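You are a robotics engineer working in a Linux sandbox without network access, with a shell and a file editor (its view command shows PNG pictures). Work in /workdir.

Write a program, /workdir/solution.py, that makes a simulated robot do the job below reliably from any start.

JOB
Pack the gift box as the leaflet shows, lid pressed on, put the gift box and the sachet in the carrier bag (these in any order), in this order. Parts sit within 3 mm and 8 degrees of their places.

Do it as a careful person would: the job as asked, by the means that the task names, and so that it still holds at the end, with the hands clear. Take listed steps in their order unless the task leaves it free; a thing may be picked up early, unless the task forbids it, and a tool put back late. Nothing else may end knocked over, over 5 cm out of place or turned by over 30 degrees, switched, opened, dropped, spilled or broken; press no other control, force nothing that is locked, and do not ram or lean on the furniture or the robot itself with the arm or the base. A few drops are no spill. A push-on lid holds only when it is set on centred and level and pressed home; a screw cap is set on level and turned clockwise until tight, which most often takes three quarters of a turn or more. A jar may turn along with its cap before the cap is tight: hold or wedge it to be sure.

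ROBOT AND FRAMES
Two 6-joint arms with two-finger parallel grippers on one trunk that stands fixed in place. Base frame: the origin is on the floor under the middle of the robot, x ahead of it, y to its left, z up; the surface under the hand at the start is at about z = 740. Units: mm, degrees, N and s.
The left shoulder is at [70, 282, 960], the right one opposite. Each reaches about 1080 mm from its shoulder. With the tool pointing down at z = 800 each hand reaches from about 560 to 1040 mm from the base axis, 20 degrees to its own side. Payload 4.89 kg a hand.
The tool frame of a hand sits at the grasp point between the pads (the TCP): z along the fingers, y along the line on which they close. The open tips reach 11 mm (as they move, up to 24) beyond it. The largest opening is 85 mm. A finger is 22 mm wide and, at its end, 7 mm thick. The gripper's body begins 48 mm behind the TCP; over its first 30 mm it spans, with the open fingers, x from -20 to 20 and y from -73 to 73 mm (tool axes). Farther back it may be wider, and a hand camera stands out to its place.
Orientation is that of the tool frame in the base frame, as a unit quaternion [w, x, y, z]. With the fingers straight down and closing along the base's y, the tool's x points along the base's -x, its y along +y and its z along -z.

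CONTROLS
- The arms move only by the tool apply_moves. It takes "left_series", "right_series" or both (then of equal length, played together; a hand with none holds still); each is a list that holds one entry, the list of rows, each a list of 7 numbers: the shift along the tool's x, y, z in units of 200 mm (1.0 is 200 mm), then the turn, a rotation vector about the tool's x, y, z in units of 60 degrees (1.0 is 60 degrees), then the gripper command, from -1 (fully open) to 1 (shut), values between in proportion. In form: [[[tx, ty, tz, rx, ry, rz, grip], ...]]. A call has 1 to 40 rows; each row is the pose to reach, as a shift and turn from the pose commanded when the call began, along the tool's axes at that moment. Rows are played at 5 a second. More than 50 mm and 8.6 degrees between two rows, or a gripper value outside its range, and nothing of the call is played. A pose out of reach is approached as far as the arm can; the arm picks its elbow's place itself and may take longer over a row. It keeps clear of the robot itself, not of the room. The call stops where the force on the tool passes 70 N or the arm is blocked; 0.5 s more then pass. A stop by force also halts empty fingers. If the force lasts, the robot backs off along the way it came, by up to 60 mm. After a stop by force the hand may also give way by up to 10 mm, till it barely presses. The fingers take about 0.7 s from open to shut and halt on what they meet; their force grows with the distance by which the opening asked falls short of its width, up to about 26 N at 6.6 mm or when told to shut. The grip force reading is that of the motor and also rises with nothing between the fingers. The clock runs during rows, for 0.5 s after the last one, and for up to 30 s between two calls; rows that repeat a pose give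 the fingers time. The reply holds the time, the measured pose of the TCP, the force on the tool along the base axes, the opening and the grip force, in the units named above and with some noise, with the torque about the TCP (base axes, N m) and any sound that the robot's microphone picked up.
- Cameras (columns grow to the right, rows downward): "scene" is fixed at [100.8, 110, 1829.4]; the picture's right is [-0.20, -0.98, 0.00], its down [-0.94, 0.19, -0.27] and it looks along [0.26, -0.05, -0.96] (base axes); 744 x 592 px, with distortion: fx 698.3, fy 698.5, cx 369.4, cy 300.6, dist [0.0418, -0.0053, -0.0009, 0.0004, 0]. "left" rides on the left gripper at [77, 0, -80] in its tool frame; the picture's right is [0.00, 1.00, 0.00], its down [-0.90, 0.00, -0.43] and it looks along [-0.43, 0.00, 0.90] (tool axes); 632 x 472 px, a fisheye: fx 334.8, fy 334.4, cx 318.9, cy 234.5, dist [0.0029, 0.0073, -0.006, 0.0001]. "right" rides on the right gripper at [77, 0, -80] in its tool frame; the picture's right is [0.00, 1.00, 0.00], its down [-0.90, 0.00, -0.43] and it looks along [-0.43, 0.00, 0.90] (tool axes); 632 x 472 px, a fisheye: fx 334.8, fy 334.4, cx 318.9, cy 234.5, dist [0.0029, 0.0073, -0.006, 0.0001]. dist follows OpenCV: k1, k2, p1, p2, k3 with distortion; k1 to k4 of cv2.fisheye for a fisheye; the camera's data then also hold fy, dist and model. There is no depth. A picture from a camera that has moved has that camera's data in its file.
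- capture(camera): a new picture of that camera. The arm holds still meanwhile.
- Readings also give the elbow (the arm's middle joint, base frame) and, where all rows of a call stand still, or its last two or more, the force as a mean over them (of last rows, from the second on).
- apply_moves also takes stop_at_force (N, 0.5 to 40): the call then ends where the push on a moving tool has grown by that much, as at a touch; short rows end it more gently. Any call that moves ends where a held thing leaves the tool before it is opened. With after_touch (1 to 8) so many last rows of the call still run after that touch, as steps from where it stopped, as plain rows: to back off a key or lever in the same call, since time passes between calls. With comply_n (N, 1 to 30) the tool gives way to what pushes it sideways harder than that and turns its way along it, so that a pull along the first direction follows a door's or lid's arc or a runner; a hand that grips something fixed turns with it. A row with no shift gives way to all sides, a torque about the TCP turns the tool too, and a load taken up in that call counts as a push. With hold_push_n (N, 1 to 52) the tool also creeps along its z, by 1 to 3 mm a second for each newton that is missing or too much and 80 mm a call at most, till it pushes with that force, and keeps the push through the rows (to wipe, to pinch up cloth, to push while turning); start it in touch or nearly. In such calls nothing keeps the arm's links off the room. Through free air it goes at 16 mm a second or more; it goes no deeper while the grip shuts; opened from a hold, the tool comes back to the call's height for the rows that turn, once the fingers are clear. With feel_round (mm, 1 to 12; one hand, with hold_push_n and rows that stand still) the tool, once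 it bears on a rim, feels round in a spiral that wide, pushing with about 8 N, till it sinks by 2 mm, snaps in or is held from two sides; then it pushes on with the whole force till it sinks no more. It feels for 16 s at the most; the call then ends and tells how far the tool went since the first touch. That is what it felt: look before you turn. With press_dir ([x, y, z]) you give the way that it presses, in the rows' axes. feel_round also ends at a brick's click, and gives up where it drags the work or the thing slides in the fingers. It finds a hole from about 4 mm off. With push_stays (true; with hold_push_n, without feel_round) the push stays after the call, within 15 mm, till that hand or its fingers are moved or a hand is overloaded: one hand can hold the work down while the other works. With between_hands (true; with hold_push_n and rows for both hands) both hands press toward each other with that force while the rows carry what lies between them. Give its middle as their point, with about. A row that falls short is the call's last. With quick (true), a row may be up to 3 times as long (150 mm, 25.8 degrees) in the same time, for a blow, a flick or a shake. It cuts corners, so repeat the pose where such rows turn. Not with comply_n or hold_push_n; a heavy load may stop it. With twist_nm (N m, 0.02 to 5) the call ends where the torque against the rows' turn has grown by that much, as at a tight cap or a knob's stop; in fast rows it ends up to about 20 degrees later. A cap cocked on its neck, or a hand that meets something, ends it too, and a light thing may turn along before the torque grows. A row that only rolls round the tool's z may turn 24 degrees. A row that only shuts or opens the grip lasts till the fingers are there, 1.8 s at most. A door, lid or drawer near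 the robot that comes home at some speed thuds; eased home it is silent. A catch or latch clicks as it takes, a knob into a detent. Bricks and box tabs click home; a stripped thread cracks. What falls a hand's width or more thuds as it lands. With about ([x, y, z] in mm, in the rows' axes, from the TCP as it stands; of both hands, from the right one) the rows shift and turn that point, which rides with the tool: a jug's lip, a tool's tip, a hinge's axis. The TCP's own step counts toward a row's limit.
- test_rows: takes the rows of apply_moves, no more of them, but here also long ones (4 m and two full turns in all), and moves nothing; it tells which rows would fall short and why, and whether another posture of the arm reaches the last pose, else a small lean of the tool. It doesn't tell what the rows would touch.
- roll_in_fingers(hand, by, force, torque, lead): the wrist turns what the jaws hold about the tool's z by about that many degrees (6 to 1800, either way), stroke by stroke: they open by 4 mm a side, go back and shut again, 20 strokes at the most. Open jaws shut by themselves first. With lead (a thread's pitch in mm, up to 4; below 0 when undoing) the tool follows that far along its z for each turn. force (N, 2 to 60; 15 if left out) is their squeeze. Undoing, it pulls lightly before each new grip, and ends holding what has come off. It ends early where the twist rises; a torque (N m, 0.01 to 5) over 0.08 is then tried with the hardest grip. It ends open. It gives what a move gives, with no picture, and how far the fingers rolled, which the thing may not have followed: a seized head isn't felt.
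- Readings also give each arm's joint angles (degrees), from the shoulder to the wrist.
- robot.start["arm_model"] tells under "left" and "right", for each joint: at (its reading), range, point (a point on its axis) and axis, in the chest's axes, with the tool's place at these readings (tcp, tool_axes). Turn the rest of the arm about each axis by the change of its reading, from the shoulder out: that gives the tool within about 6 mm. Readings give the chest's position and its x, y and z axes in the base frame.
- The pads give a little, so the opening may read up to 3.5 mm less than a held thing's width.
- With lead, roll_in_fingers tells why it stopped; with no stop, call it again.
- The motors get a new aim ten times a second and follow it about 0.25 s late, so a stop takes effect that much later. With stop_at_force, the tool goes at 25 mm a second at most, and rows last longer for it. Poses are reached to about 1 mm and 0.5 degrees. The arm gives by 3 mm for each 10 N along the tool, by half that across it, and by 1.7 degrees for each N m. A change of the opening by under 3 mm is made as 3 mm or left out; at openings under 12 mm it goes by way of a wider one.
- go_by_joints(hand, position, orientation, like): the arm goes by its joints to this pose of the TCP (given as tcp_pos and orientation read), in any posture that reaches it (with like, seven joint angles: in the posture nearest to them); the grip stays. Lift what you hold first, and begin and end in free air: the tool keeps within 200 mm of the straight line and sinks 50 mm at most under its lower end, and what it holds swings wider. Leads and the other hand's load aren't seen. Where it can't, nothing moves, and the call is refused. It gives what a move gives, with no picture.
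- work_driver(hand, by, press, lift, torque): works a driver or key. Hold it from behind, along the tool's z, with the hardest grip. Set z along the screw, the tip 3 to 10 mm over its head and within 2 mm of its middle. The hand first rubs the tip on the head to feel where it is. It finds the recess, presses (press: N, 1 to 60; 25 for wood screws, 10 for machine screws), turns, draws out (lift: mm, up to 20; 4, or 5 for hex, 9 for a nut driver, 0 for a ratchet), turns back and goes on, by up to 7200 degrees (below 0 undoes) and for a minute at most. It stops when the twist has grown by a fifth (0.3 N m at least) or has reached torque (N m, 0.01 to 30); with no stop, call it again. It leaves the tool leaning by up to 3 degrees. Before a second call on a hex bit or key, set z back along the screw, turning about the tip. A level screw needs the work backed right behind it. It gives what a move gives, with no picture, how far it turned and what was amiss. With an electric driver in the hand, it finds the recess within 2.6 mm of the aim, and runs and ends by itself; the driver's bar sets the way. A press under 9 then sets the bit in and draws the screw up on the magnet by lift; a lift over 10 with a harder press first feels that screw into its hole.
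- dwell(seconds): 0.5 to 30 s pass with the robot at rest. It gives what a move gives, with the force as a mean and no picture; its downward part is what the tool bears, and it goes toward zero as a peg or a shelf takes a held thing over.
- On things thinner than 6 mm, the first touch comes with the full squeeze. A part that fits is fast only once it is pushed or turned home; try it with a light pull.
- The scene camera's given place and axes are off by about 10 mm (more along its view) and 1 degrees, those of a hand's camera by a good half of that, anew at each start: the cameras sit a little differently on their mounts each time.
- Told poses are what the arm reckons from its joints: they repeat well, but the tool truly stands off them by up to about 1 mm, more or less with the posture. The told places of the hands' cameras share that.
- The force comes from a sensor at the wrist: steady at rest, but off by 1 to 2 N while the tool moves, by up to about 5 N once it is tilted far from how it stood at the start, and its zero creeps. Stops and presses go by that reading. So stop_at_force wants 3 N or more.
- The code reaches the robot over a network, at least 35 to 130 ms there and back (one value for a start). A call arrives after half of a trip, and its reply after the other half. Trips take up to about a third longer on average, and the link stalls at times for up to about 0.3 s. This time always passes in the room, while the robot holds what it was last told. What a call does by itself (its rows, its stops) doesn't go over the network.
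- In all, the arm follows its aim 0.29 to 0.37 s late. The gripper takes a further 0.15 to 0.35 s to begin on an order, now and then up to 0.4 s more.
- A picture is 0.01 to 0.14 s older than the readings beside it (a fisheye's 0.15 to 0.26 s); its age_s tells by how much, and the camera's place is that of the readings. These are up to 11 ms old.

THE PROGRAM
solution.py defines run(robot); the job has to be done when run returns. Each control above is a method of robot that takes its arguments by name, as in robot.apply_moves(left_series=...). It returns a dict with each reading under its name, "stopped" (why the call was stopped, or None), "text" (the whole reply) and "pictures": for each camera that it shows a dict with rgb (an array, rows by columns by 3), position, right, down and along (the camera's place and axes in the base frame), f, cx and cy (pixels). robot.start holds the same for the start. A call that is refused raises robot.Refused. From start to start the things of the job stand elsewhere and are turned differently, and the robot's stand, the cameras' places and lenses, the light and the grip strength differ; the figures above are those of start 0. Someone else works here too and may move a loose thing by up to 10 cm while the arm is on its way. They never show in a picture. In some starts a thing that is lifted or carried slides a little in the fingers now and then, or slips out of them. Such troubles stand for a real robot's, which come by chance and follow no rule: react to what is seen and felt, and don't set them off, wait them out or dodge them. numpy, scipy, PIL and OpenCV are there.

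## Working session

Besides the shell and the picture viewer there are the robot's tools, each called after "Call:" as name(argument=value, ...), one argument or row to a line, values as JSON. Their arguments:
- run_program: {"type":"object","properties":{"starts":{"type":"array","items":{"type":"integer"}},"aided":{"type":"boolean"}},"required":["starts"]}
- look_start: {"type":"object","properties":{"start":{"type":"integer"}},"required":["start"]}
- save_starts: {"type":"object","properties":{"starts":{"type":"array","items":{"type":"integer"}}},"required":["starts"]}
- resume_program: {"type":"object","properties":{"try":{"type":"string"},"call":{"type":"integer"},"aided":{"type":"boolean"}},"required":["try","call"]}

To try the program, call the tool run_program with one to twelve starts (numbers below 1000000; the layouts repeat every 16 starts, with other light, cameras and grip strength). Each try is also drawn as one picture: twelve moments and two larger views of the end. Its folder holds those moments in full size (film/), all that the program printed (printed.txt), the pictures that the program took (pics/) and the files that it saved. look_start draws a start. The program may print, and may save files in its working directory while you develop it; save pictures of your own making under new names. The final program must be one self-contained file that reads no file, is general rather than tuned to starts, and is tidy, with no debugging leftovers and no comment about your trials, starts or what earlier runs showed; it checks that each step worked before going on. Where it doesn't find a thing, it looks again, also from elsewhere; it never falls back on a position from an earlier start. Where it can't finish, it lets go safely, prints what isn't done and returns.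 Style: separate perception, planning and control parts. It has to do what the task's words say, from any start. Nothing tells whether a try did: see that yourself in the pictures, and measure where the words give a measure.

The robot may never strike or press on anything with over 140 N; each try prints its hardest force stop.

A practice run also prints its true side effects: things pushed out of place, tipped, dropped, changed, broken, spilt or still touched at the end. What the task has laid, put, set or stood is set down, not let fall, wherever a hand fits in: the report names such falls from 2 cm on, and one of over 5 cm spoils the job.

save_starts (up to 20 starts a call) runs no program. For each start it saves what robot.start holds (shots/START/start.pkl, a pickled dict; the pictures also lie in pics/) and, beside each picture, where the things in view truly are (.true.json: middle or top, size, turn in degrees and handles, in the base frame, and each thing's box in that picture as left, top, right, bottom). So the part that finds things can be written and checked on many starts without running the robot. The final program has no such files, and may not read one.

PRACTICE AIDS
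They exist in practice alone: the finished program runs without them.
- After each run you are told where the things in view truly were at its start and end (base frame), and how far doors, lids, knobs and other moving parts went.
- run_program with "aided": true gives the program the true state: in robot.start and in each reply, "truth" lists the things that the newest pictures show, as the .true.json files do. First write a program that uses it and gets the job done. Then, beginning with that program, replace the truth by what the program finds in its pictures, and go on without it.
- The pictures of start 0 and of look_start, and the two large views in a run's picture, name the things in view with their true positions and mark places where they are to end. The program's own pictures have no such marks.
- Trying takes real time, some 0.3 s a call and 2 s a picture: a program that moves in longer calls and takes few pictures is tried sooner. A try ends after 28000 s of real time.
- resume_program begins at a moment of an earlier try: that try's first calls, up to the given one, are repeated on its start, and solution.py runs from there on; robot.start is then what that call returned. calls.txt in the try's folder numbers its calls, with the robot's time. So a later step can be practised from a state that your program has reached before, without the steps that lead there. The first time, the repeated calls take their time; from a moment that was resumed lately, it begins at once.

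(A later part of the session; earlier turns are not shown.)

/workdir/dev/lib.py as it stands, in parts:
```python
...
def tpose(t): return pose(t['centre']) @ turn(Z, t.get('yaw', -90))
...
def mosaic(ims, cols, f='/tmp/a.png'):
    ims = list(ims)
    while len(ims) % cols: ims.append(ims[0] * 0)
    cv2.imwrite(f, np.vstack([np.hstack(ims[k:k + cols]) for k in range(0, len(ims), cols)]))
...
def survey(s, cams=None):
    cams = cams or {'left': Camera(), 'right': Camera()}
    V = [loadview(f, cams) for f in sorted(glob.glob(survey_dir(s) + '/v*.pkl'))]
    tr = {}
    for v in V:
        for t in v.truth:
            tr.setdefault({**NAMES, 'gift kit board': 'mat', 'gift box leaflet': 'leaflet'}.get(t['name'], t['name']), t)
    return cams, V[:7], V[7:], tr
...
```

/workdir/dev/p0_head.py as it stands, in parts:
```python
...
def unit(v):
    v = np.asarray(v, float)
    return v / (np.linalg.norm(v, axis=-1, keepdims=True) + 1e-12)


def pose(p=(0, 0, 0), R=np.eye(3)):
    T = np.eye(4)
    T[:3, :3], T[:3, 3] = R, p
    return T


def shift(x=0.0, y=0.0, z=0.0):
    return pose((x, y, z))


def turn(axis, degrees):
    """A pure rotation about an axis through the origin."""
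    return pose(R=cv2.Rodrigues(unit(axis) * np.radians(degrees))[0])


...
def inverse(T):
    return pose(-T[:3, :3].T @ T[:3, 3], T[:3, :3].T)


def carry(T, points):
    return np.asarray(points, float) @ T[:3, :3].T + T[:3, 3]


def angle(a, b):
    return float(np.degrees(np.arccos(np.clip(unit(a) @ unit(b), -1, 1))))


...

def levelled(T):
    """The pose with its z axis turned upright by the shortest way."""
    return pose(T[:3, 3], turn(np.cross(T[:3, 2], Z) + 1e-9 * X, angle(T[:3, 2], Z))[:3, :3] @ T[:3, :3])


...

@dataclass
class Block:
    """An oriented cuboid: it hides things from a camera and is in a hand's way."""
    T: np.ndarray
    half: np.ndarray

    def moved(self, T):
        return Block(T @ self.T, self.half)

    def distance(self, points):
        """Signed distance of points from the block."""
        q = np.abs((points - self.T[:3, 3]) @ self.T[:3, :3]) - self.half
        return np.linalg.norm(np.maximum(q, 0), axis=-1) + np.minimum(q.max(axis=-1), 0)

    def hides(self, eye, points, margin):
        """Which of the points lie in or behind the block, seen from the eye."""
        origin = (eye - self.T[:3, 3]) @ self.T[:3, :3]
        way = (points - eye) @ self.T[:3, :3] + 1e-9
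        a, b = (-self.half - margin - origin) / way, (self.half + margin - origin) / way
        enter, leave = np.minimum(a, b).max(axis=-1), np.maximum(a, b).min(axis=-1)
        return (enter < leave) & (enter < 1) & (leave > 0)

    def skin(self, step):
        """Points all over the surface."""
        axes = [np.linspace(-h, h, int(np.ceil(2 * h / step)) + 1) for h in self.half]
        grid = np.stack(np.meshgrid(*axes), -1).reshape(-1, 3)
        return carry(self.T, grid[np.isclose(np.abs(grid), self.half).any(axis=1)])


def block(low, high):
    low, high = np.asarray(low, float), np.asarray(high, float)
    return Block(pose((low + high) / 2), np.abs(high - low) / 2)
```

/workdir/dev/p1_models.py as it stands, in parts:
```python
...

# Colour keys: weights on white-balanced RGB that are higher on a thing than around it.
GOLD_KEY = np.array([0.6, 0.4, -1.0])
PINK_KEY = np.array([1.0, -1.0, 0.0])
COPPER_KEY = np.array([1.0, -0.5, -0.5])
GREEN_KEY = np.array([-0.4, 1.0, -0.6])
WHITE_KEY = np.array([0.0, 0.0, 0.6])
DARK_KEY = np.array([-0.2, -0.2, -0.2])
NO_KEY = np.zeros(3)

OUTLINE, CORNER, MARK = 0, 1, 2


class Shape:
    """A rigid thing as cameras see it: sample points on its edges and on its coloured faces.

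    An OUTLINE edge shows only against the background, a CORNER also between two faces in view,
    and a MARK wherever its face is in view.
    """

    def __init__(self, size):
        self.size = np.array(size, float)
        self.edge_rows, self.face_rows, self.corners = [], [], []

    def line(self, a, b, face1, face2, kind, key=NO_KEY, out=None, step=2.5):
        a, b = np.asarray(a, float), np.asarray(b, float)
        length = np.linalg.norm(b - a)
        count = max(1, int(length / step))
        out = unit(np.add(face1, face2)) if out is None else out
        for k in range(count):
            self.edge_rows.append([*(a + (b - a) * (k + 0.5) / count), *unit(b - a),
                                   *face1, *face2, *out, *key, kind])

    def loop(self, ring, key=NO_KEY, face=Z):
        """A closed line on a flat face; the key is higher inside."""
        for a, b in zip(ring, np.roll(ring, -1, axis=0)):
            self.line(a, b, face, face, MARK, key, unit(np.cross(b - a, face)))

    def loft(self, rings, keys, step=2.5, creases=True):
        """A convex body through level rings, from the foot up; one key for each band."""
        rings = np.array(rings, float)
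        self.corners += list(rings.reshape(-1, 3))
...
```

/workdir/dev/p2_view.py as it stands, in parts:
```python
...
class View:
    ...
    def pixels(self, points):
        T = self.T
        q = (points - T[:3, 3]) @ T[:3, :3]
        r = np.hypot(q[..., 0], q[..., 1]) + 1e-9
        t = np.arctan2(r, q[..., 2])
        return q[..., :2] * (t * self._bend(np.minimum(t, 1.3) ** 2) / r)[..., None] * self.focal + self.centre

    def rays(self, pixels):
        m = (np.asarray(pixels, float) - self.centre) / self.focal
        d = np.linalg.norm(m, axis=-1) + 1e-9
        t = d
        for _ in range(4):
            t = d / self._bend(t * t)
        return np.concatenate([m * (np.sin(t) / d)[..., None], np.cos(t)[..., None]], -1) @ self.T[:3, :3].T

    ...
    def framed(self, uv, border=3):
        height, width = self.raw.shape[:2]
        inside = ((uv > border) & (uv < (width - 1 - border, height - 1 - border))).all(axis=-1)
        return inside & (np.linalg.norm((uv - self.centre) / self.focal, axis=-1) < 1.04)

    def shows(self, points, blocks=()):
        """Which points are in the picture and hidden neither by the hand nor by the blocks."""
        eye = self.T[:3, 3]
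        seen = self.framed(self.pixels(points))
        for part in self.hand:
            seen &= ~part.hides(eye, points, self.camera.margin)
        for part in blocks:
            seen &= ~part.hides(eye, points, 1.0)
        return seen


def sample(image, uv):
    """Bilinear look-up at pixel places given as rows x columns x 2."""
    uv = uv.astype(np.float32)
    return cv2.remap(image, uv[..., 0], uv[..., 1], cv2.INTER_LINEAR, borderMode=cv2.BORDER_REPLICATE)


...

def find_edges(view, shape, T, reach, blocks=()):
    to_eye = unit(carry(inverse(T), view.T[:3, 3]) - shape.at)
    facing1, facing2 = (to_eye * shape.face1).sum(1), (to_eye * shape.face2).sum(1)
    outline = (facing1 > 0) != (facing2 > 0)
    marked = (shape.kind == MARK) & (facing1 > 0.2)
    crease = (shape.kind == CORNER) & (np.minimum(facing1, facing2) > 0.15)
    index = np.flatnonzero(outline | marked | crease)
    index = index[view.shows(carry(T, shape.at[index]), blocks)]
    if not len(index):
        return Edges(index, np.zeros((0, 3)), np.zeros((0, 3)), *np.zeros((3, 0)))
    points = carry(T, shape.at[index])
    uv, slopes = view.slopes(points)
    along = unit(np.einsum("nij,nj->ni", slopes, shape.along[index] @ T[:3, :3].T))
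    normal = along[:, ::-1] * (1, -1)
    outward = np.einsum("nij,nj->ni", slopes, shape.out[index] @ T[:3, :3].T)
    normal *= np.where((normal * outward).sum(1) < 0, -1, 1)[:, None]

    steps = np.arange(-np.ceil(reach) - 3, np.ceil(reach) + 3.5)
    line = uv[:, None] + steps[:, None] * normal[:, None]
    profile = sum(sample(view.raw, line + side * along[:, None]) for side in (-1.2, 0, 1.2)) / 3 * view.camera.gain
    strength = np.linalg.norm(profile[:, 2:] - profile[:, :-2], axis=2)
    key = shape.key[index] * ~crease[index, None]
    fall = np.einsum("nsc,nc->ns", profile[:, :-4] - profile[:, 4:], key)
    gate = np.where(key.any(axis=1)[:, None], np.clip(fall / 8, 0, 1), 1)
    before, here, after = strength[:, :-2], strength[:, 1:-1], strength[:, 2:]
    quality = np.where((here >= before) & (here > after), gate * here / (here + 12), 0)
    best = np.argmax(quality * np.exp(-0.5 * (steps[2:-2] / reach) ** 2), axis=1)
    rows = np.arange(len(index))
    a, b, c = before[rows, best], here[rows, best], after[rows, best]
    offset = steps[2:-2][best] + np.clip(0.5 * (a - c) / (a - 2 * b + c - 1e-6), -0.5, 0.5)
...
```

View /tmp/a.png

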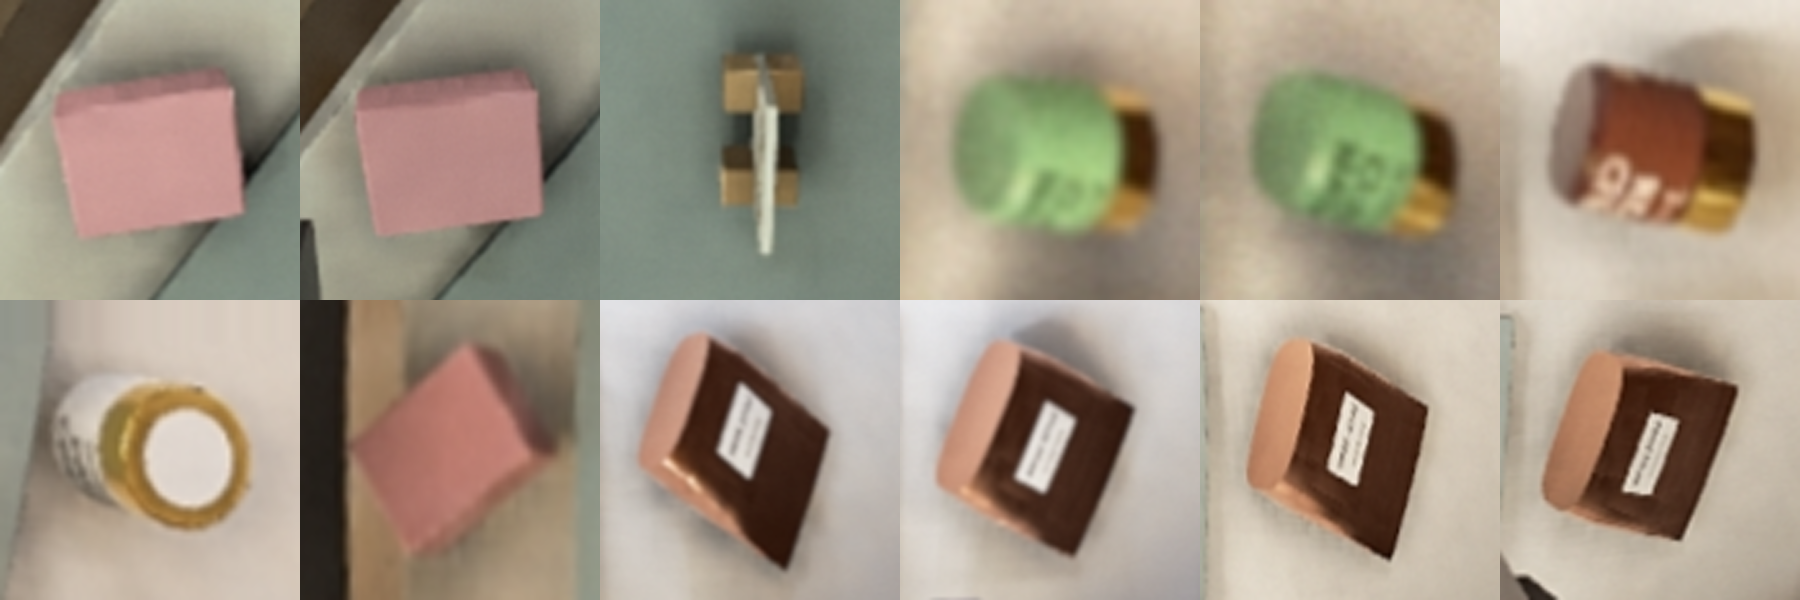

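```bash
cd /workdir; python3 - <<'E'
s=open('dev/p0_head.py').read()
i=s.index("@dataclass\nclass Block")
s=s[:i]+'''@dataclass
class Block:
    """An oriented cuboid, or a cylinder about its z: it hides things and is in a hand's way."""
    T: np.ndarray
    half: np.ndarray
    round: bool = False

    def moved(self, T):
        return Block(T @ self.T, self.half, self.round)

    def distance(self, points):
        """Signed distance of points from the block."""
        q = np.abs((points - self.T[:3, 3]) @ self.T[:3, :3])
        if self.round:
            q = np.stack([np.hypot(q[..., 0], q[..., 1]), q[..., 2]], -1) - self.half[1:]
        else:
            q = q - self.half
        return np.linalg.norm(np.maximum(q, 0), axis=-1) + np.minimum(q.max(axis=-1), 0)

    def entry(self, eye, ways, margin):
        """After how many of its lengths each way from the eye meets the block, or infinity."""
        origin = (eye - self.T[:3, 3]) @ self.T[:3, :3]
        ways = ways @ self.T[:3, :3] + 1e-9
        a, b = (-self.half - margin - origin) / ways, (self.half + margin - origin) / ways
        enter, leave = np.minimum(a, b), np.maximum(a, b)
        if self.round:
            square = ways[..., 0] ** 2 + ways[..., 1] ** 2
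            nearest = -(ways[..., :2] @ origin[:2]) / square
            chord = nearest ** 2 + ((self.half[0] + margin) ** 2 - origin[:2] @ origin[:2]) / square
            chord = np.sqrt(np.maximum(chord, 0))[..., None]
            enter[..., :2], leave[..., :2] = nearest[..., None] - chord, nearest[..., None] + chord
        enter, leave = enter.max(axis=-1), leave.min(axis=-1)
        return np.where((enter < leave) & (leave > 0), enter, np.inf)

    def skin(self, step):
        """Points all over the surface."""
        axes = [np.linspace(-h, h, int(np.ceil(2 * h / step)) + 1) for h in self.half]
        grid = np.stack(np.meshgrid(*axes), -1).reshape(-1, 3)
        grid = grid[np.isclose(np.abs(grid), self.half).any(axis=1)]
        if self.round:
            grid[:, :2] /= np.maximum(1, np.linalg.norm(grid[:, :2], axis=1) / self.half[0])[:, None]
        return carry(self.T, grid)


def block(low, high):
    low, high = np.asarray(low, float), np.asarray(high, float)
    return Block(pose((low + high) / 2), np.abs(high - low) / 2)

'''
s=s.replace('''def levelled(T):
    """The pose with its z axis turned upright by the shortest way."""
    return pose(T[:3, 3], turn(np.cross(T[:3, 2], Z) + 1e-9 * X, angle(T[:3, 2], Z))[:3, :3] @ T[:3, :3])
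''','''def raising(up):
    """The shortest turn that points the given direction upward."""
    return turn(np.cross(up, Z) + 1e-9 * X, angle(up, Z))


def levelled(T):
    return pose(T[:3, 3], raising(T[:3, 2])[:3, :3] @ T[:3, :3])
''')
open('dev/p0_head.py','w').write(s)

s=open('dev/p1_models.py').read()
i=s.index("# Colour keys")
s=s[:i]+'''# Colour keys: weights on white-balanced RGB that are higher on a thing than around it.
GOLD_KEY = np.array([0.6, 0.4, -1.0])
PINK_KEY = np.array([1.0, -1.0, 0.0])
COPPER_KEY = np.array([1.0, -0.5, -1.0])
GREEN_KEY = np.array([-0.4, 1.0, -0.6])
WHITE_KEY = np.array([0.0, 0.0, 0.6])
DARK_KEY = np.array([-0.2, -0.2, -0.2])
NO_KEY = np.zeros(3)

COLOURS = ["gold", "pink", "green", "brown", "copper", "white", "dark", "mat"]
OUTLINE, CORNER, MARK = 0, 1, 2


class Shape:
    """A rigid thing: sample points on its edges and coloured faces, and the room it takes.

    An OUTLINE edge shows only against the background, a CORNER also between two faces in view,
    and a MARK wherever its face is in view. rests lists the directions of the thing that may
    point up, each with the turn about the vertical after which the thing looks the same.
    """

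    def __init__(self, size, colour, rests):
        self.size, self.colour, self.rests = np.array(size, float), COLOURS.index(colour), rests
        self.solids = [block(-self.size / 2, self.size / 2)]
        self.blinds = []
        self.edges, self.paints, self.corners = np.zeros((0, 19)), np.zeros((0, 7)), np.zeros((0, 3))

    def line(self, a, b, face1, face2, kind, key=NO_KEY, out=None, step=2.5):
        a, b = np.asarray(a, float), np.asarray(b, float)
        count = max(1, int(np.linalg.norm(b - a) / step))
        out = unit(np.add(face1, face2)) if out is None else out
        rows = [[*(a + (b - a) * (k + 0.5) / count), *unit(b - a), *face1, *face2, *out, *key, kind]
                for k in range(count)]
        self.edges = np.vstack([self.edges, rows])

    def loop(self, ring, key=NO_KEY, step=2.5):
        """A closed line on a level face; the key is higher inside."""
        for a, b, side in sides_of(ring):
            self.line(a, b, Z, Z, MARK, key, side, step)

    def loft(self, rings, keys, step=2.5, creases=True):
        """A convex body through level rings, from the foot up; one key for each band."""
        rings = np.array(rings, float)
        self.corners = np.vstack([self.corners, *rings])
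        after = np.roll(rings, -1, axis=1)
        sides = unit(np.cross(after[1:] - rings[:-1], rings[1:] - after[:-1]))
        bands = [np.tile(-Z, (rings.shape[1], 1)), *sides, np.tile(Z, (rings.shape[1], 1))]
        for level, ring in enumerate(rings):
            key = keys[min(level, len(keys) - 1)]
            for k, point in enumerate(ring):
                edges = [(after[level, k], bands[level][k], bands[level + 1][k])]
                if level < len(sides):
                    edges.append((rings[level + 1, k], sides[level, k - 1], sides[level, k]))
                for end, face1, face2 in edges:
                    kind = CORNER if creases and face1 @ face2 < 0.5 else OUTLINE
                    self.line(point, end, face1, face2, kind, key, step=step)

    def paint(self, points, normals, colour):
        """Sample points that show the given colour."""
        points = np.asarray(points, float)
        rows = [points, np.broadcast_to(normals, points.shape), np.full((len(points), 1), COLOURS.index(colour))]
        self.paints = np.vstack([self.paints, np.hstack(rows)])

    def paint_cuboid(self, colour, step):
        half = self.size / 2
        for axis, sign in itertools.product(range(3), (-1, 1)):
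            spans = [[sign * h] if k == axis else np.linspace(-h + 2.5, h - 2.5, int(2 * h / step) + 2)
                     for k, h in enumerate(half)]
            if np.delete(half, axis).min() > 2.5:
                self.paint(list(itertools.product(*spans)), sign * np.eye(3)[axis], colour)

    def lowest(self, T):
        return float(carry(T, self.corners)[:, 2].min())

    def resting(self, up, yaw, place):
        """The pose of the thing on a level place, with one of its directions pointing up."""
        T = turn(Z, yaw) @ raising(up)
        return pose(place) @ shift(z=-self.lowest(T)) @ T


def rectangle(length, width, z, x=0.0):
    return np.array([[x + a * length / 2, b * width / 2, z] for a, b in ((1, 1), (-1, 1), (-1, -1), (1, -1))])


def circle(radius, z, x=0.0, count=40):
    t = np.arange(count) * 2 * np.pi / count
    return np.column_stack([x + radius * np.cos(t), radius * np.sin(t), np.full(count, z)])


def sides_of(ring):
    """Start, end and outward normal of each side of a level polygon."""
    return [(a, b, unit(np.cross(b - a, Z))) for a, b in zip(ring, np.roll(ring, -1, axis=0))]


def cuboid_shape(size, key, colour, rests, step, rounding=0.0, creases=True):
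    shape = Shape(size, colour, rests)
    length, width, height = shape.size - rounding
    shape.loft([rectangle(length, width, z) for z in (-height / 2, height / 2)], [key], step, creases)
    shape.paint_cuboid(colour, 4 * step)
    return shape


def pot_shape(colour, key):
    """A round pot with a gold cap that bears a disc of the pot's colour."""
    shape = Shape((34, 34, 40), colour, [(Z, 0), (X, 360), (-Z, 0)])
    shape.solids[0].round = True
    cap_foot = 7.2
    shape.loft([circle(15.6, -19.8), circle(17, -18.4), circle(16.95, cap_foot), circle(16.8, 18.6),
                circle(15.6, 19.8)], [key, key, NO_KEY, NO_KEY], 1.5)
    shape.loop(circle(11.55, 20))
    for a, b, side in sides_of(circle(17, cap_foot)):
        shape.line(a, b, side, side, MARK, out=Z)
    for z in (-16, -9, -2, 3, 10.5, 16):
        shape.paint(circle(17, z, count=12), circle(1, 0, count=12), "gold" if z > cap_foot else colour)
    shape.paint(np.vstack([circle(8, 20, count=10), circle(3.5, 20, count=4)]), Z, colour)
    shape.paint(circle(14.3, 20, count=16), Z, "gold")
    shape.paint(np.vstack([circle(13, -20, count=12), circle(6, -20, count=6)]), -Z, colour)
    return shape


INSERT_SIZE = (175.6, 43.6, 24.0)
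WELLS_X = (-65.85, -23.8, 18.3)
POCKET_X, SLOT_X = 54.0, 77.0
INSERT_TOP = 19.0


def add_holes(shape, z):
    for ring in [circle(17.8, z, x) for x in WELLS_X] + [rectangle(17.6, 33.6, z, POCKET_X)]:
        shape.loop(ring)
    shape.loop(rectangle(3.6, 35.6, z, SLOT_X), DARK_KEY / 2)


def insert_shape():
    shape = cuboid_shape(INSERT_SIZE, DARK_KEY, "dark", [(Z, 360), (Y, 360)], 3.0)
    add_holes(shape, INSERT_SIZE[2] / 2)
    return shape


def box_shape(packed=()):
    """The open box, a white neck on a gold foot, with the named parts in their places."""
    shape = Shape((190, 58, 18), "dark" if packed else "gold", [(Z, 360 if packed else 180)])
    shape.corners = shape.solids[0].skin(1e3)
    for length, width, sign in [(183.4, 51.4, 1)] + [(177.2, 45.0, -1)] * (not packed):
        for a, b, side in sides_of(rectangle(length, width, 9)):
            shape.line(a, b, Z, sign * side, OUTLINE, WHITE_KEY, step=3.0)
    for ring, key in ((rectangle(183.4, 51.4, 1), WHITE_KEY), (rectangle(189.8, 57.6, -8.5), GOLD_KEY)):
        for a, b, side in sides_of(ring):
            shape.line(a, b, side, side, MARK, key, -Z, step=5.0)
    along = np.linspace(-85, 85, 15)
    shape.paint([(x, y, 9) for x in along for y in (-24.2, 24.2)], Z, "white")
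    shape.paint([(x, y, 9) for x in (-90.2, 90.2) for y in (-15, -5, 5, 15)], Z, "white")
    if not packed:
        shape.paint([(0.85 * x, y, -5) for x in along for y in (-8, 8)], Z, "gold")
        return shape
    for a, b, side in sides_of(rectangle(*INSERT_SIZE[:2], INSERT_TOP)):
        shape.line(a, b, Z, side, CORNER, DARK_KEY)
    add_holes(shape, INSERT_TOP)
    shape.blinds = [SHAPES[name].solids[0].moved(PLACES[name]) for name in packed]
    shape.solids += shape.blinds
    shape.blinds[0] = shape.blinds[0].moved(shift(z=-1.5))
    top = np.array([(x, y, INSERT_TOP) for x in np.linspace(-84, 84, 25) for y in (-18, -6, 6, 18)])
    for name, solid in zip(packed[1:], shape.blinds[1:]):
        top = top[solid.distance(top) > 3]
        for row in SHAPES[name].paints[SHAPES[name].paints[:, 5] > 0.9]:
            shape.paint(carry(PLACES[name] @ shift(z=1.5), [row[:3]]), Z, COLOURS[int(row[6])])
    shape.paint(top, Z, "dark")
    return shape


def sachet_shape():
    """A stand-up pouch: a rounded foot that tapers to a flat seam."""
    shape = Shape((82, 34, 95), "copper", [(Z, 180), (unit((0, 1, -0.16)), 360)])
    t = (np.arange(28) + 0.5) * 2 * np.pi / 28
    section = np.column_stack([np.sign(f(t)) * np.abs(f(t)) ** 0.55 for f in (np.cos, np.sin)])
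    profile = [(-47.5, 35, 15.8), (-35, 37.4, 16.9), (-18, 38.8, 15.8), (5, 39.9, 11), (28, 40.6, 5.6), (47.5, 41, 1)]
    rings = [np.column_stack([section * (a, b), np.full(len(t), z)]) for z, a, b in profile]
    shape.loft(rings, [COPPER_KEY], 3.0, creases=False)
    for lower, upper in zip(rings, rings[1:]):
        middle = ((lower + upper) / 2)[::2]
        shape.paint(middle, unit(middle * (0.2, 1, 0)) + 0.15 * Z, "copper")
    shape.paint(rings[0][::2] * (0.7, 0.6, 1), -Z, "copper")
    shape.solids = [block((-39, -17, -47.5), (39, 17, 5)), block((-41, -9, 5), (41, 9, 47.5))]
    return shape


BAG_RIM, HANDLE_TOP = 62.0, 172.0


def bag_shape():
    """The open carrier bag, with an upright handle on each long wall."""
    shape = Shape((237, 132, 2 * BAG_RIM), "gold", [(Z, 180)])
    shape.loft([rectangle(235, 130, -BAG_RIM), rectangle(237, 132, BAG_RIM)], [GOLD_KEY], 5.0, creases=False)
    for z in (-30, 10, 50):
        for a, b, _ in sides_of(rectangle(228, 123, z)):
            shape.paint(np.linspace(a, b, 7)[1:], Z, "gold")
    shape.solids += [block((-55, y - 6, BAG_RIM), (55, y + 6, HANDLE_TOP)) for y in (-66, 66)]
    return shape


def mat_shape():
    shape = Shape((520, 260, 6), "mat", [(Z, 180)])
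    shape.corners = shape.solids[0].skin(1e3)
    shape.loop(rectangle(520, 260, 3), DARK_KEY, 10.0)
    shape.paint([(x, y, 3) for x in np.linspace(-250, 250, 15) for y in np.linspace(-120, 120, 7)], Z, "mat")
    return shape


def leaflet_shape():
    """The white board with the leaflet, leaning back before a dark wall; its y runs up the page."""
    shape = Shape((420, 326, 4), "white", [(turn(X, -54)[:3, 2], 360)])
    shape.corners = shape.solids[0].skin(1e3)
    shape.loop(rectangle(420, 326, 0), -DARK_KEY, 8.0)
    shape.paint([(x, y, 2) for x in np.linspace(-200, 200, 11) for y in np.linspace(-150, 150, 9)], Z, "white")
    shape.paint([(x, y, 2) for x in (-220, 220) for y in np.linspace(0, 160, 9)], Z, "dark")
    shape.paint([(x, 173, 2) for x in np.linspace(-200, 200, 11)], Z, "dark")
    return shape


SHAPES = {
    "insert": insert_shape(),
    "face cream": pot_shape("white", NO_KEY),
    "clay mask": pot_shape("green", GREEN_KEY),
    "night cream": pot_shape("brown", DARK_KEY),
    "soap": cuboid_shape((16, 32, 40), PINK_KEY, "pink", [(Z, 180), (X, 180), (Y, 180)], 1.5, rounding=0.6),
    "tag": cuboid_shape((34, 2, 40), WHITE_KEY, "white", [(Z, 180), (Y, 180)], 1.2, creases=False),
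    "lid": cuboid_shape((190, 58, 41), GOLD_KEY, "gold", [(Z, 180), (Y, 180)], 3.5, rounding=0.2),
    "box": box_shape(),
    "shut box": cuboid_shape((190, 58, 51), GOLD_KEY, "gold", [(Z, 180), (Y, 180)], 3.5, rounding=0.2),
    "sachet": sachet_shape(),
    "bag": bag_shape(),
    "mat": mat_shape(),
    "leaflet": leaflet_shape(),
}

# What the leaflet shows: the parts in their order, each with its place in the box.
PLACES = {
    "insert": shift(z=7),
    "face cream": shift(WELLS_X[0], 0, 15),
    "clay mask": shift(WELLS_X[1], 0, 15),
    "night cream": shift(WELLS_X[2], 0, 15),
    "soap": shift(POCKET_X, 0, 15),
    "tag": shift(SLOT_X, 0, 15) @ turn(Z, 90),
    "lid": shift(z=21.5),
}
'''
open('dev/p1_models.py','w').write(s)

s=open('dev/p2_view.py').read()
s=s.replace('''        for part in self.hand:
            seen &= ~part.hides(eye, points, self.camera.margin)
        for part in blocks:
            seen &= ~part.hides(eye, points, 1.0)
        return seen
''','''        return seen & (self.free_way(points - eye, blocks) >= 1)

    def free_way(self, ways, blocks):
        """After how many of its lengths each way from the camera meets the hand or a block."""
        eye = self.T[:3, 3]
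        return np.min([part.entry(eye, ways, self.camera.margin) for part in self.hand]
                      + [part.entry(eye, ways, 1.0) for part in blocks], axis=0)
''').replace('''        eye = self.T[:3, 3]
        seen = self.framed(self.pixels(points))
        return seen & (self.free_way(points - eye, blocks) >= 1)''','''        return self.framed(self.pixels(points)) & (self.free_way(points - self.T[:3, 3], blocks) >= 1)''')
a=s.index("def find_edges"); b=s.index("    if not len(index):")
s=s[:a]+'''def find_edges(view, shape, T, reach, blocks=()):
    at, direction, face1, face2, out, key = np.split(shape.edges[:, :18], 6, axis=1)
    to_eye = unit(carry(inverse(T), view.T[:3, 3]) - at)
    facing1, facing2 = (to_eye * face1).sum(1), (to_eye * face2).sum(1)
    outline = (facing1 > 0) != (facing2 > 0)
    marked = (shape.edges[:, 18] == MARK) & (facing1 > 0.2)
    crease = (shape.edges[:, 18] == CORNER) & (np.minimum(facing1, facing2) > 0.15)
    index = np.flatnonzero(outline | marked | crease)
    index = index[view.shows(carry(T, at[index]), [*blocks, *(blind.moved(T) for blind in shape.blinds)])]
'''+s[b:]
s=s.replace("shape.at[index]","at[index]").replace("shape.along[index]","direction[index]").replace("shape.out[index]","out[index]").replace("key = shape.key[index]","key = key[index]")
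open('dev/p2_view.py','w').write(s)
E
cat > dev/p3_search.py <<'E'


# ---- Searching for a shape by its colours --------------------------------------------

TABLE_TOP = 740.0
MAT_GREY = 150.0


def ramp(values, zero, one):
    return np.clip((values - zero) / (one - zero), 0, 1)


def tints(rgb):
    """Redness, yellowness, rosiness (which warm or cool light leaves alone) and brightness."""
    r, g, b = np.moveaxis(np.log(rgb / MAT_GREY + 0.02), -1, 0)
    return r - g, g - b, r - g - 0.7 * (g - b), np.maximum(np.maximum(r, g), b)


def colour_shares(rgb):
    """How well balanced colours match each of COLOURS, from 0 to 1."""
    red, yellow, rose, light = tints(rgb)
    plain = ramp(np.abs(yellow), 0.3, 0.18) * ramp(rose, 0.2, 0.13) * ramp(rose, -0.08, -0.03)
    reddish = ramp(yellow, -0.01, 0.05) * ramp(yellow, 0.75, 0.5)
    shares = {
        "gold": ramp(red, -0.1, -0.02) * ramp(light, -1.3, -0.9)
                * np.maximum(ramp(yellow, 0.12, 0.3) * ramp(rose, 0.08, -0.02), ramp(yellow, 0.4, 0.65)),
        "pink": ramp(rose, 0.12, 0.2) * ramp(yellow, 0.07, 0.0) * ramp(light, -0.6, -0.3),
        "green": ramp(red, -0.06, -0.14) * ramp(yellow, 0.06, 0.16),
        "brown": ramp(rose, 0.14, 0.26) * reddish * ramp(light, 0.25, 0.05) * ramp(light, -1.3, -0.9),
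        "copper": ramp(rose, 0.08, 0.14) * reddish,
        "white": plain * ramp(rose, 0.015, 0.045) * ramp(light, -0.15, 0.15),
        "dark": ramp(light, -0.4, -0.62) * ramp(yellow, 0.55, 0.35),
        "mat": plain * ramp(rose, 0.05, 0.02) * ramp(light, -0.9, -0.6),
    }
    return np.stack([shares[name] for name in COLOURS], -1)


def balance_colours(camera, views, area):
    """Sets the camera's gain so that the mat, the least rosy of the plain surfaces, is grey."""
    grid = np.stack(np.meshgrid(*(np.arange(low, high, 6) for low, high in area), [TABLE_TOP]), -1).reshape(-1, 3)
    rgb = np.vstack([sample(view.raw, view.pixels(grid)[None])[0][view.shows(grid)] for view in views])
    camera.gain = MAT_GREY / np.median(rgb[rgb.min(axis=1) > 0.6 * rgb.max(axis=1)], axis=0)
    for _ in range(2):
        _, yellow, rose, light = tints(rgb * camera.gain)
        plain = (np.abs(yellow) < 0.15) & (np.abs(rose) < 0.12) & (light > -0.55) & (rgb.max(axis=1) < 235)
        camera.gain = MAT_GREY / np.median(rgb[plain & (rose <= np.percentile(rose[plain], 40))], axis=0)


class Evidence:
    """The colours that some views agree on, level by level over an area of the table."""

    def __init__(self, views, area, step, blocks):
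        self.step, self.levels = step, {}
        self.grid = np.stack(np.meshgrid(*(np.arange(low, high, step) for low, high in area), indexing="ij"), -1)
        self.pictures = []
        for view in views:
            height, width = view.raw.shape[:2]
            coarse = np.stack(np.meshgrid(np.arange(0, width, 4), np.arange(0, height, 4)), -1) + 2.0
            depth = np.where(view.framed(coarse), view.free_way(view.rays(coarse), blocks), 0)
            shares = colour_shares(view.raw * view.camera.gain).astype(np.float32)
            self.pictures.append((view, shares, depth))

    def level(self, number):
        """For each colour, a map from -1/2 (not there) over 0 (not seen) to 1/2 (there)."""
        if number not in self.levels:
            points = np.dstack([self.grid, np.full(self.grid.shape[:2], number * self.step)])
            total, count = 0.0, 0.3
            for view, shares, depth in self.pictures:
                uv = view.pixels(points)
                u, v = np.moveaxis(np.clip(np.rint(uv), 0, np.array(shares.shape[1::-1]) - 1).astype(int), -1, 0)
                seen = view.framed(uv) & (np.linalg.norm(points - view.T[:3, 3], axis=-1) < depth[v // 4, u // 4] + 3)
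                total, count = total + (shares[v, u] - 0.5) * seen[..., None], count + seen[..., None]
            self.levels[number] = np.moveaxis(total / count, -1, 0).astype(np.float32, order="C")
        return self.levels[number]

    def match(self, points, colours, weights):
        """The weighted evidence at points that are given from each place of the grid."""
        score = np.zeros(self.grid.shape[:2], np.float32)
        rows, columns = score.shape
        for (i, j, k), colour, weight in zip(np.rint(points / self.step).astype(int), colours, weights):
            if abs(i) < rows and abs(j) < columns:
                source = self.level(k)[colour, max(i, 0):rows + min(i, 0), max(j, 0):columns + min(j, 0)]
                score[max(-i, 0):rows + min(-i, 0), max(-j, 0):columns + min(-j, 0)] += np.float32(weight) * source
        return score


def probes(shape, T):
    """Points that tell a resting shape from above: its own colours, and a halo without them."""
    colours = shape.paints[:, 6].astype(int)
    facing = shape.paints[:, 3:6] @ T[2, :3] > (0.3 if len(set(colours)) > 1 or min(shape.size) > 20 and shape.colour != COLOURS.index("copper") else -0.5)
    points, colours = carry(T, shape.paints[facing, :3]), colours[facing]
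    weights = 0.7 / np.bincount(colours)[colours] / len(set(colours))
    corners = carry(T, shape.corners)
    outline = corners[ConvexHull(corners[:, :2]).vertices]
    halo = []
    for a, b, side in sides_of(outline * (1, 1, 0)):
        count = int(np.linalg.norm(b - a) / 9) + 1
        halo += list(np.linspace(a, b, 2 * count + 1)[1::2] + 7 * side + np.percentile(points[:, 2], 70) * Z)
    halo = np.array(halo[::len(halo) // 30 + 1])
    return (np.vstack([points, halo]), np.concatenate([colours, np.full(len(halo), shape.colour)]),
            np.concatenate([weights, np.full(len(halo), -0.3 / len(halo))]))


def propose(evidence, shape, floors, yaws=None):
    """Likely poses of a shape that rests at one of the given heights, the best first."""
    found = []
    yaw_step = min(20.0, np.degrees(3 * evidence.step / shape.size.max()))
    for (up, period), floor in itertools.product(shape.rests, floors):
        rest = shape.resting(up, 0, (0, 0, floor))
        points, colours, weights = probes(shape, rest)
        for low, high in [yaws] if yaws else [(start, min(start + 180, max(period, 1))) for start in (0, 180)[:1 + (period > 180)]]:
            turns = [turn(Z, yaw) for yaw in np.arange(low, high, yaw_step)]
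            scores = np.array([evidence.match(carry(R, points), colours, weights) for R in turns])
            best = scores.max(axis=0)
            peaks = np.argwhere(best == ndimage.maximum_filter(best, 9))
            for i, j in sorted(peaks, key=lambda peak: -best[tuple(peak)])[:4]:
                found.append((float(best[i, j]), shift(*evidence.grid[i, j]) @ turns[scores[:, i, j].argmax()] @ rest))
    return sorted(found, key=lambda item: -item[0])


def colour_match(views, shape, T, blocks=()):
    """How well the pictures show the shape's colours where they should be, from 0 to 1."""
    points, normals = carry(T, shape.paints[:, :3]), shape.paints[:, 3:6] @ T[:3, :3].T
    colours = shape.paints[:, 6].astype(int)
    blocks = [*blocks, *(blind.moved(T) for blind in shape.blinds)]
    hits, counts = np.zeros((2, len(COLOURS)))
    for view in views:
        seen = view.shows(points, blocks) & ((unit(view.T[:3, 3] - points) * normals).sum(1) > 0.25)
        shares = colour_shares(sample(view.raw, view.pixels(points)[None])[0] * view.camera.gain)
        np.add.at(hits, colours[seen], shares[seen, colours[seen]])
        np.add.at(counts, colours[seen], 1)
    shares = hits[counts > 2] / (counts[counts > 2] + 0.5)
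    return float(np.exp(np.log(shares + 0.02).mean())) if len(shares) else 0.0
E
cat >> dev/lib.py <<'E'
def true_pose(n, t):
    T = tpose(t)
    if n == 'mat': T[2, 3] = 743
    if n == 'leaflet': T = T @ turn(X, 54)
    return T
E
cat > /tmp/t9.py <<'E'
exec(open('/workdir/dev/lib.py').read())
PAL=np.array([[0,200,255],[200,120,255],[0,200,0],[30,60,150],[100,150,220],[255,255,255],[70,0,70],[160,130,100]],float)
ims=[]
for s in range(16,32):
    cams,VL,VR,tr=survey(s)
    balance_colours(cams['left'],VL[:4],[(250,600),(-100,350)]); balance_colours(cams['right'],VR[3:6],[(250,600),(-100,350)])
    print(s,(150/cams['left'].gain).round(),(150/cams['right'].gain).round())
    if s in (16,19,23,25,29,31):
        for v in (VL[1],VR[5]):
            sh=colour_shares(v.raw*v.camera.gain); sh[...,4]*=1-sh[...,3]; ims.append(cv2.resize((sh@PAL).clip(0,255).astype(np.uint8),None,fx=.75,fy=.75))
mosaic(ims,4)
E
python3 /tmp/t9.py
```

```text
16 [128. 132. 122.] [120. 122. 113.]
17 [155. 158. 144.] [144. 146. 136.]
18 [145. 144. 128.] [103. 115. 108.]
19 [165. 166. 156.] [147. 147. 137.]
20 [143. 145. 132.] [134. 142. 130.]
21 [171. 168. 147.] [130. 123. 107.]
22 [130. 130. 115.] [115. 112.  97.]
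23 [165. 168. 158.] [156. 163. 154.]
24 [144. 141. 124.] [142. 143. 129.]
25 [156. 168. 154.] [133. 163. 169.]
26 [161. 162. 145.] [122. 120. 106.]
27 [158. 158. 141.] [167. 166. 149.]
28 [155. 156. 146.] [129. 128. 121.]
29 [194. 191. 170.] [155. 150. 132.]
30 [156. 154. 134.] [165. 171. 155.]
31 [173. 176. 157.] [164. 167. 147.]
```

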